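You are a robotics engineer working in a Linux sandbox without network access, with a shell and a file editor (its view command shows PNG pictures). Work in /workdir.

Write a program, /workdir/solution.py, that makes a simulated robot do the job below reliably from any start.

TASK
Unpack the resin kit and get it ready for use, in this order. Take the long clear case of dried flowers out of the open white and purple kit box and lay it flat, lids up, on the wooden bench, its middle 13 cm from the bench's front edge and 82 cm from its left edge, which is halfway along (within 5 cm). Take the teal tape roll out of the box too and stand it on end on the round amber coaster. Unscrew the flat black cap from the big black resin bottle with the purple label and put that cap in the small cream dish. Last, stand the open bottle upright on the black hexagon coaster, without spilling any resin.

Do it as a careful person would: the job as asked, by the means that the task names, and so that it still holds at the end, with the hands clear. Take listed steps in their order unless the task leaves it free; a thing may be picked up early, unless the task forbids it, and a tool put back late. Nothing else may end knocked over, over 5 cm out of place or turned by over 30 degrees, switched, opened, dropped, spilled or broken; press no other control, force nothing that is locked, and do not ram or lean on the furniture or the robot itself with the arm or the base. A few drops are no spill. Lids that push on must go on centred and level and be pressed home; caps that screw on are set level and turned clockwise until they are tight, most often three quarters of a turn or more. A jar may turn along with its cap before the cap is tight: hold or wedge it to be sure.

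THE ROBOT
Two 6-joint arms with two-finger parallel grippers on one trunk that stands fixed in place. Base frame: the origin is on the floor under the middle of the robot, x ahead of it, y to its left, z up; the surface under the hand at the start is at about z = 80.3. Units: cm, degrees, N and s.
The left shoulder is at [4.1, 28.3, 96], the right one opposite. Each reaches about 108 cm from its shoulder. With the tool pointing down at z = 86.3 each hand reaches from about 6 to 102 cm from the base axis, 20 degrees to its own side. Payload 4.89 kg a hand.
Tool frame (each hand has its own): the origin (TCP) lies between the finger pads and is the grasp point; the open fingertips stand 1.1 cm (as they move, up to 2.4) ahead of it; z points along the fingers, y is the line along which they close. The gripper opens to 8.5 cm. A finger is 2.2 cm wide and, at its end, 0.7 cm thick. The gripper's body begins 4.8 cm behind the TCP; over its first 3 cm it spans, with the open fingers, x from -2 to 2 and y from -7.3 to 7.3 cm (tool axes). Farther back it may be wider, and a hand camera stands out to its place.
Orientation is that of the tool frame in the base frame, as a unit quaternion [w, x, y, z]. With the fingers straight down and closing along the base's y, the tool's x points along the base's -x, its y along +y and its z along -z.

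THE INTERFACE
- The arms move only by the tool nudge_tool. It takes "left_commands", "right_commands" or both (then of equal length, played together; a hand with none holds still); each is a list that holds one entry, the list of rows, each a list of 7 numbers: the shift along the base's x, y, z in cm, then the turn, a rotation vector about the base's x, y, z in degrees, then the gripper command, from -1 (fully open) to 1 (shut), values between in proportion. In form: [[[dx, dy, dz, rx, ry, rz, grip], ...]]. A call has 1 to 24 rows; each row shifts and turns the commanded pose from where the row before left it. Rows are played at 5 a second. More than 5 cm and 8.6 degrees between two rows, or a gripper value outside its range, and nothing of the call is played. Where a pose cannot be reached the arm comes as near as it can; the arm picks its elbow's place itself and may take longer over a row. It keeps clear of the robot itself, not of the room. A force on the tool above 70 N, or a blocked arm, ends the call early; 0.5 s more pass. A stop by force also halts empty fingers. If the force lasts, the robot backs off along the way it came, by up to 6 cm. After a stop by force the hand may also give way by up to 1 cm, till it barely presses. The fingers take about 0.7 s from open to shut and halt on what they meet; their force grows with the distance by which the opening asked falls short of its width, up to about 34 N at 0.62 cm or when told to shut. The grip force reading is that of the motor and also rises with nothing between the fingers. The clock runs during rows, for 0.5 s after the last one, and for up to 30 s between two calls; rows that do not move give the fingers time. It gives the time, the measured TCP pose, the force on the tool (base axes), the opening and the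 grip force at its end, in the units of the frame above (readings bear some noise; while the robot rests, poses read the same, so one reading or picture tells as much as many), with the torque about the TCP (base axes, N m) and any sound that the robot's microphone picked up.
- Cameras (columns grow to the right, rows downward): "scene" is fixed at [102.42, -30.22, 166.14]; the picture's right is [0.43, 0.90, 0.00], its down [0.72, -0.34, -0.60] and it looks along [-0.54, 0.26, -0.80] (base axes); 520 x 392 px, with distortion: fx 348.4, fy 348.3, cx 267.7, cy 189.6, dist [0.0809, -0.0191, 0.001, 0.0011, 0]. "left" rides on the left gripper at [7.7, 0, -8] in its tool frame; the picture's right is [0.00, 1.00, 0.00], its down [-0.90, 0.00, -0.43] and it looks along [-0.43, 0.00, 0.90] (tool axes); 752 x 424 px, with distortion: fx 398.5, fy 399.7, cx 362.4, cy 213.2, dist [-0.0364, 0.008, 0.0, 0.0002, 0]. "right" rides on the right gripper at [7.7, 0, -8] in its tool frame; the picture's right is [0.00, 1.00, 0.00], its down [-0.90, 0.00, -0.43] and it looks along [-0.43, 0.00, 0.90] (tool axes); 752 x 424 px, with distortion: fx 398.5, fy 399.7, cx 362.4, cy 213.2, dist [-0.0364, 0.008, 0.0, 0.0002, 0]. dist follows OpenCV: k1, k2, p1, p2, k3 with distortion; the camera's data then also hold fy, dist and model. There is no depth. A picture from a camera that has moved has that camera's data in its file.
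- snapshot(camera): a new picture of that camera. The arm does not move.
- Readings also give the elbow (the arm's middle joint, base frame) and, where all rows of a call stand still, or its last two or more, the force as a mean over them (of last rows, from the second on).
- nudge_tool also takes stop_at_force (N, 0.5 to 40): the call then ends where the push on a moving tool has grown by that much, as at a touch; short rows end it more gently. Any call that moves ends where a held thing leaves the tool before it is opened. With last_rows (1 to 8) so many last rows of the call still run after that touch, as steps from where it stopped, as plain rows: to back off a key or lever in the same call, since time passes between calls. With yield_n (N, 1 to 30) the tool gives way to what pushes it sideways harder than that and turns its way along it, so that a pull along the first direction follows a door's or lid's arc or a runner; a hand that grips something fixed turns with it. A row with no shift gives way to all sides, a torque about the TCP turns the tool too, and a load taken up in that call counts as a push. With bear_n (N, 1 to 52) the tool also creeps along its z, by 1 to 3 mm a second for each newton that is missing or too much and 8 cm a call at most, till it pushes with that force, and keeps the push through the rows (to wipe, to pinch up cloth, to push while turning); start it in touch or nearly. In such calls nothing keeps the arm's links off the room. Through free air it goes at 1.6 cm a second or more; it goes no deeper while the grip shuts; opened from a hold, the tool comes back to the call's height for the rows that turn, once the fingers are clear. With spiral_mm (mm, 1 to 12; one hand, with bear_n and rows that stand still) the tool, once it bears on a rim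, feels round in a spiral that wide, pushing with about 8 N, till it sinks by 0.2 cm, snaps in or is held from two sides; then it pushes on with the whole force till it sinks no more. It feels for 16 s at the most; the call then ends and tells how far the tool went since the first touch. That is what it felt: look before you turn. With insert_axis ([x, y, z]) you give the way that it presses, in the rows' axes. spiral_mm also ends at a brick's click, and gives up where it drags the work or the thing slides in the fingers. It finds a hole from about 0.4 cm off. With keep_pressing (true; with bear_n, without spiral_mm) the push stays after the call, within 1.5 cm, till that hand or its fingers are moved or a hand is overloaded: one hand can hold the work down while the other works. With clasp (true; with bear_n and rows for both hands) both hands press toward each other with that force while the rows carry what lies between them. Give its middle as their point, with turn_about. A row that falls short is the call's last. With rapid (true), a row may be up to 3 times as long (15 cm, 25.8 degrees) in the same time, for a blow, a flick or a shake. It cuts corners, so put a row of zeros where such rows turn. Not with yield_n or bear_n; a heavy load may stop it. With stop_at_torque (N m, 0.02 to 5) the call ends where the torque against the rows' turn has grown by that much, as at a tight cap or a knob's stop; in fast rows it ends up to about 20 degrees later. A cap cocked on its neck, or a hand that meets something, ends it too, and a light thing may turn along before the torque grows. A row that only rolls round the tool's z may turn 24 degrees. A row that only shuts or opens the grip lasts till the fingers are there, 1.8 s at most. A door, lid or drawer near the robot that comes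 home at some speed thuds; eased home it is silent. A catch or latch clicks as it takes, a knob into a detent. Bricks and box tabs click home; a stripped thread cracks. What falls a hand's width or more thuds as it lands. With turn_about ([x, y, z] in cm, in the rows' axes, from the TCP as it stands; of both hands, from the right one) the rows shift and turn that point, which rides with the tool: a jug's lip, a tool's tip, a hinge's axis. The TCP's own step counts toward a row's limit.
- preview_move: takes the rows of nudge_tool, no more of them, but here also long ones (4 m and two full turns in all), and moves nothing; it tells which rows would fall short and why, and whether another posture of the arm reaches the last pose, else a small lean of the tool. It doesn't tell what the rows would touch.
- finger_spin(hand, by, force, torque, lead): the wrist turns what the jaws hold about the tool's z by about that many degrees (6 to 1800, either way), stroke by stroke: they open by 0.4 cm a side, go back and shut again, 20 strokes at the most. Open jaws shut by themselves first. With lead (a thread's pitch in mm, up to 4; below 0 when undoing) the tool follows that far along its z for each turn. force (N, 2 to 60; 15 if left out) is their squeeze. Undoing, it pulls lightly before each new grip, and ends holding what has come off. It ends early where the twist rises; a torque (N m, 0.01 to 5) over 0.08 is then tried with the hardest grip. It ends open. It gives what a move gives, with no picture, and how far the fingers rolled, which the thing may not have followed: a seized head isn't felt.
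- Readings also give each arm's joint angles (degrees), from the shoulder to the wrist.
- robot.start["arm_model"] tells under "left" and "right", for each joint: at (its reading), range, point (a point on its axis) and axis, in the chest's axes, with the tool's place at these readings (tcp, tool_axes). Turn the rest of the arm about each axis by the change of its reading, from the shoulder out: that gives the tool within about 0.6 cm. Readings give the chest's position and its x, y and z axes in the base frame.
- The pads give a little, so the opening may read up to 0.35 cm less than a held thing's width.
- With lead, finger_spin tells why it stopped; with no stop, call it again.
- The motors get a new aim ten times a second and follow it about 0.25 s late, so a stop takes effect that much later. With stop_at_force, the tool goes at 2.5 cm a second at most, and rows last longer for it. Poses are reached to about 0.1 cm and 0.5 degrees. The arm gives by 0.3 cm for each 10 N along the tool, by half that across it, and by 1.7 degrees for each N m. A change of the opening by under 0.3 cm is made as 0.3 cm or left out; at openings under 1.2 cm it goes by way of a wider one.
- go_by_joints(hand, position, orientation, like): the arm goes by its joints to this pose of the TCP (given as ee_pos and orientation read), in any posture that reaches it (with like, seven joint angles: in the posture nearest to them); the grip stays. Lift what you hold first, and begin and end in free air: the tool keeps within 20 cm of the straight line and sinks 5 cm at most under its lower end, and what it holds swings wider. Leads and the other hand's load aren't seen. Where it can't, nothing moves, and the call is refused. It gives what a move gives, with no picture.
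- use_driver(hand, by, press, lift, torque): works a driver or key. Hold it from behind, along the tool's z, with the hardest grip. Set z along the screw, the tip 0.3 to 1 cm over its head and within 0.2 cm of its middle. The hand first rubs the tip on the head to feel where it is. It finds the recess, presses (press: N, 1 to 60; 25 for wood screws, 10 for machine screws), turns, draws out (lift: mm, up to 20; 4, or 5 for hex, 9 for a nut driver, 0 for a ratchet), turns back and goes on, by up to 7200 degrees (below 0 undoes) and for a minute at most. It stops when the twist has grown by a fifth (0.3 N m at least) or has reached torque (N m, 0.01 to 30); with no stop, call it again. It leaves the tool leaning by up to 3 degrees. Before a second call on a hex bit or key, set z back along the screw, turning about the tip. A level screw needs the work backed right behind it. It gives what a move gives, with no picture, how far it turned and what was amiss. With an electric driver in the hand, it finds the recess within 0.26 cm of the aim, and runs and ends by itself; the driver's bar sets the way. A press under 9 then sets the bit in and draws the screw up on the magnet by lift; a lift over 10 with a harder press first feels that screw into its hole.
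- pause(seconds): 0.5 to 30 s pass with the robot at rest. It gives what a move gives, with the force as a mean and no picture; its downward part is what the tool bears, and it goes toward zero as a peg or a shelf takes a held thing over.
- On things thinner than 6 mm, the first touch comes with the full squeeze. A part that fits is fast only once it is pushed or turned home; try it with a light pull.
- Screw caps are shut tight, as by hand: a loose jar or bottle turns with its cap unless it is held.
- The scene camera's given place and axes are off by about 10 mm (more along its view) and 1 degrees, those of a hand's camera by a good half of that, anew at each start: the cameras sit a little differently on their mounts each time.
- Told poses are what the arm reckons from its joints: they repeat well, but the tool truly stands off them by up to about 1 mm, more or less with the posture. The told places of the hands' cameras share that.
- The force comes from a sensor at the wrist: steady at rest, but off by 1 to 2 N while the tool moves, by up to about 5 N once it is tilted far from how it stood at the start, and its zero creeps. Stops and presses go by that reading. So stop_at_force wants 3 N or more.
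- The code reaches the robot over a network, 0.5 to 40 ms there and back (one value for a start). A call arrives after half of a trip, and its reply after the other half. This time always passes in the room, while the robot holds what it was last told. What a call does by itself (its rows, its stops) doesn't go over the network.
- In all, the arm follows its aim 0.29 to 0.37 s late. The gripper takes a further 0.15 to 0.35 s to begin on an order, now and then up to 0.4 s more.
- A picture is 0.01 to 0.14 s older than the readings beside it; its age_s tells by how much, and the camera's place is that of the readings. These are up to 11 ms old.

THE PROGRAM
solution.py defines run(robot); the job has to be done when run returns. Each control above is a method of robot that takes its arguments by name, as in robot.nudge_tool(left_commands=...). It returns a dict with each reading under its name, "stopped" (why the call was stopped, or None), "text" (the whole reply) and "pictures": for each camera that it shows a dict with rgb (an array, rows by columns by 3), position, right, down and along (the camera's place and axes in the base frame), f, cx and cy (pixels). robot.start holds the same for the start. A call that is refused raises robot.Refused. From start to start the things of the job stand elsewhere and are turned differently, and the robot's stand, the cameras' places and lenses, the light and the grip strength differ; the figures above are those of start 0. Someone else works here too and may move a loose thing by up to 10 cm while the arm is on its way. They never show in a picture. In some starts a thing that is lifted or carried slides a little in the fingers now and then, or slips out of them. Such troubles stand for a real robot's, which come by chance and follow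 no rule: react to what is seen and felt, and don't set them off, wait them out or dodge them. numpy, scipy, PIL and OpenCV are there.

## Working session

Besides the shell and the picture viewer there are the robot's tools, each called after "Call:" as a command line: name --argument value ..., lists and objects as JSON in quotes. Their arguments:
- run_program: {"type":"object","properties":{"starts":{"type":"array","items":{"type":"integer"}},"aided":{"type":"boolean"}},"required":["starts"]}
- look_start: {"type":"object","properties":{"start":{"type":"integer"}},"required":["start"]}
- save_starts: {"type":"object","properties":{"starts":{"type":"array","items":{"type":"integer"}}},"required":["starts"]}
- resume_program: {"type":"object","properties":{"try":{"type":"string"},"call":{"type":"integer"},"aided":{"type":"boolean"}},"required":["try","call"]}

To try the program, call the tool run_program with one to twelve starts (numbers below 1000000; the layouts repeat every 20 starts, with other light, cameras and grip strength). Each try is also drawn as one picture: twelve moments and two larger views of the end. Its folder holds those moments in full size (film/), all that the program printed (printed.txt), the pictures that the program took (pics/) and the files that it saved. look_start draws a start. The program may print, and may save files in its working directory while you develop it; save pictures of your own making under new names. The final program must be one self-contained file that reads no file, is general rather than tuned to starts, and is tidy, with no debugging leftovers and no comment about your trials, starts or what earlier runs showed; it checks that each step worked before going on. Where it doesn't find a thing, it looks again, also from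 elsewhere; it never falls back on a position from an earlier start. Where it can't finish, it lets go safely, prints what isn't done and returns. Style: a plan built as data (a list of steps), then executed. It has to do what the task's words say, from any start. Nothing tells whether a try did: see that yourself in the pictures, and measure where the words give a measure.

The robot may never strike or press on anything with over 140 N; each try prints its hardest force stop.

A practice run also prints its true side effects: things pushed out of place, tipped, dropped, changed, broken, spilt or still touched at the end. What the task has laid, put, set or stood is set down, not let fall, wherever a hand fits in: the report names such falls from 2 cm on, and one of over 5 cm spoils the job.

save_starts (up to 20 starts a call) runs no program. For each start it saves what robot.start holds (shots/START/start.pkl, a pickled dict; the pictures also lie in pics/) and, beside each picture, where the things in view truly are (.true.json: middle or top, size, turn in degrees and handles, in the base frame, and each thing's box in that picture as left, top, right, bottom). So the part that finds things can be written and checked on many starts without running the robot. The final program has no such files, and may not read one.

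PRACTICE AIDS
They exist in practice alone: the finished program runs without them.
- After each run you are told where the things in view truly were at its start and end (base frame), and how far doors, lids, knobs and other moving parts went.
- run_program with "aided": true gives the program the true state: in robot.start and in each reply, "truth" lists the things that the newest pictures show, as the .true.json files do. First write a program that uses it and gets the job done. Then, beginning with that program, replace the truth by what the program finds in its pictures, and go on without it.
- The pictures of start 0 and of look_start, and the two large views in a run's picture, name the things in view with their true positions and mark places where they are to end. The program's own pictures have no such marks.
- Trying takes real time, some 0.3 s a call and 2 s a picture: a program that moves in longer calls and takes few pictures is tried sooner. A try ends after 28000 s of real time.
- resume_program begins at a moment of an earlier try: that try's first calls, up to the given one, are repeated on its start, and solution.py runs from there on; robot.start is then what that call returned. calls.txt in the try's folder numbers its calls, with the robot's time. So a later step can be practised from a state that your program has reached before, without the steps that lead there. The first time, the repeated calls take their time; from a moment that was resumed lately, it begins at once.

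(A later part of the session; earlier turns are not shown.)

View /workdir/view/end111.png

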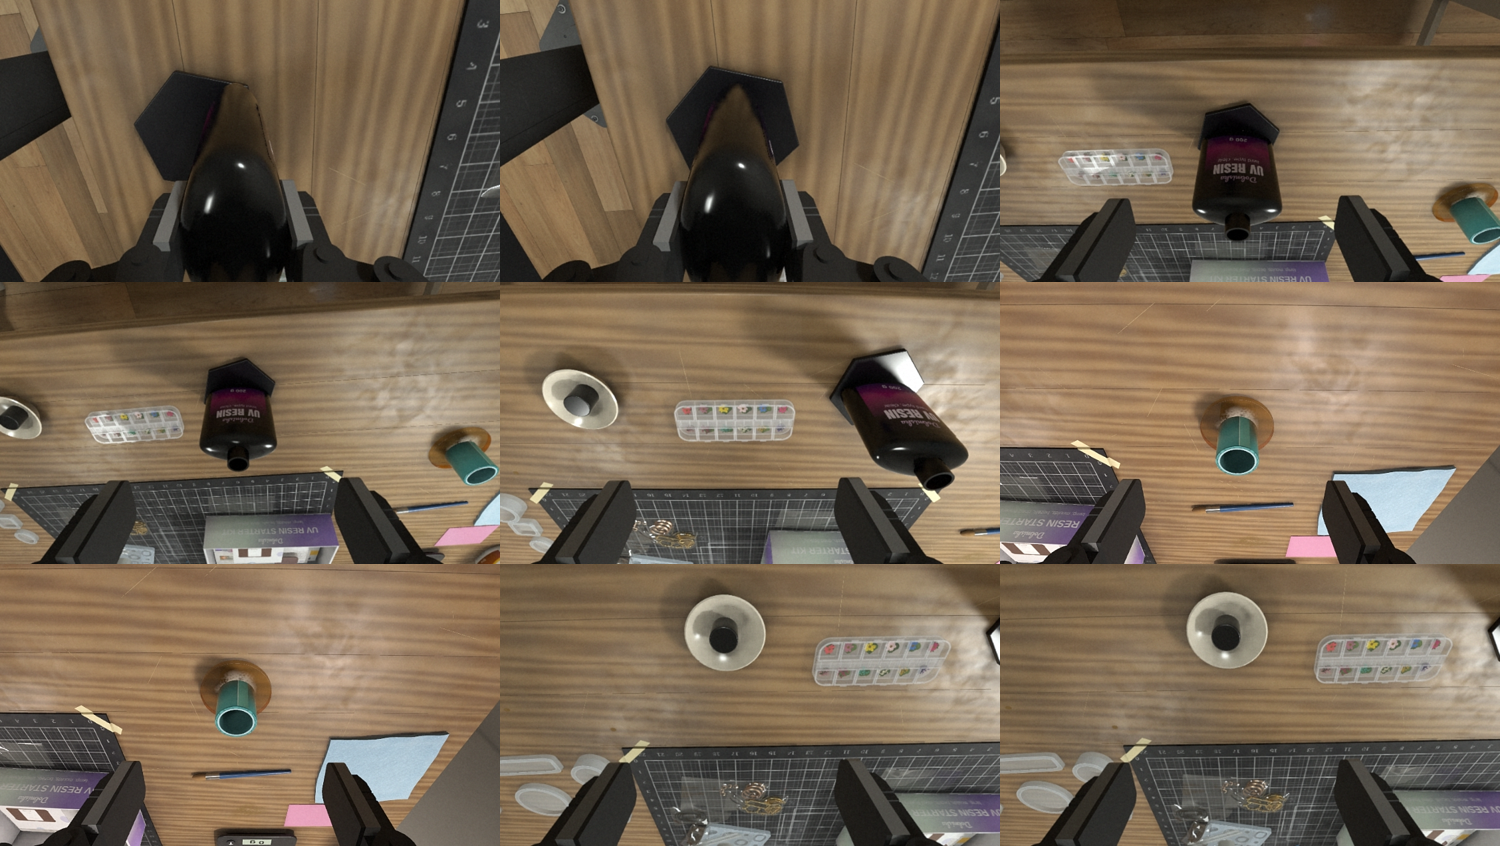

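```bash
cd /workdir; cmp solution.py runs/023_start119/solution.py && cmp solution.py runs/022_start100/solution.py && echo "identical to both batches"; grep -n "^import\|^from" solution.py; echo "-- file access / aids / trial talk:"; grep -n -i -E "\bopen\(|pickle|imwrite|imread|np\.save|np\.load|truth|debug|trial|TODO|earlier run|start [0-9]" solution.py; echo "-- prints:"; grep -n "print(" solution.py; tail -75 solution.py
```

```text
identical to both batches
5:from collections import Counter
6:from contextlib import suppress
7:from copy import copy
8:from dataclasses import dataclass
9:from itertools import combinations
10:from typing import Callable
12:import cv2
13:import numpy as np
14:from scipy.ndimage import label, uniform_filter1d
15:from scipy.optimize import least_squares, minimize
16:from scipy.sparse import coo_matrix
17:from scipy.sparse.csgraph import dijkstra
18:from scipy.spatial.transform import Rotation
-- file access / aids / trial talk:
-- prints:
1258:            print(f"{step.what}: {trouble}")
1278:        print("Not done:", step.what)
1280:        print("All done.")
            self.poses[CAP], self.forms[CAP] = hand.load_pose, CAP
        self.poses[OPEN_BOTTLE] = self.poses.pop(BOTTLE)

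    @staticmethod
    def twist_off(hand, middle):
        """Turn the cap anticlockwise, stroke by stroke, until a light pull lifts it."""
        for _ in range(12):
            hand.shut_on(CAP)
            hand.move(hand.position + 0.09 * UP, middle + 55, 0, rest=2)
            seat = hand.position
            if hand.move(seat + 0.8 * UP, step=0.15, stop_at_force=5):
                return
            hand.holding = None
            hand.jaws(GRASPS[CAP].width + 1.3)
            hand.move(seat, middle - 55)
        raise Setback("the cap does not come off")

    def cap_is_off(self):
        return OPEN_BOTTLE in self.poses


# ---------------------------------------------------------------- the plan

@dataclass(frozen=True)
class Step:
    what: str
    act: Callable
    is_done: Callable
    things: tuple = ()


PLAN = [
    Step("look over the bench", Job.survey, Job.is_surveyed),
    Step("lay the flower case on the bench", Job.transfer, Job.rests_on, (CASE, CASE_SPOT)),
    Step("stand the tape roll on the amber coaster", Job.stand, Job.stands_on, (TAPE, AMBER)),
    Step("bring the bottle to where both hands can work on it", Job.bring_bottle, Job.bottle_is_handy),
    Step("unscrew the cap", Job.unscrew, Job.cap_is_off),
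    Step("put the cap in the cream dish", Job.put_away, Job.rests_on, (CAP, DISH)),
    Step("stand the open bottle on the hexagon coaster", Job.transfer, Job.rests_on, (OPEN_BOTTLE, HEXAGON)),
]
ATTEMPTS = 8


def achieve(robot, job, step):
    """Work at a step until its check says that it is done, or the attempts are used up."""
    for attempts_left in range(ATTEMPTS, -1, -1):
        try:
            if step.is_done(job, *step.things):
                return True
            if attempts_left:
                step.act(job, *step.things)
        except (Setback, robot.Refused) as trouble:
            print(f"{step.what}: {trouble}")
            job.let_go()
    return False


def first_failure(robot, job, steps):
    return next((step for step in steps if not achieve(robot, job, step)), None)


def run(robot):
    job = Job(robot)
    try:
        failed = first_failure(robot, job, PLAN)
        undone = PLAN[PLAN.index(failed):] if failed else [
            step for step in PLAN[:-1] if step.things and not achieve(robot, job, step)]
    finally:
        job.let_go()
        with suppress(Setback):
            job.use(None)
    for step in undone:
        print("Not done:", step.what)
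    if not undone:
        print("All done.")
```

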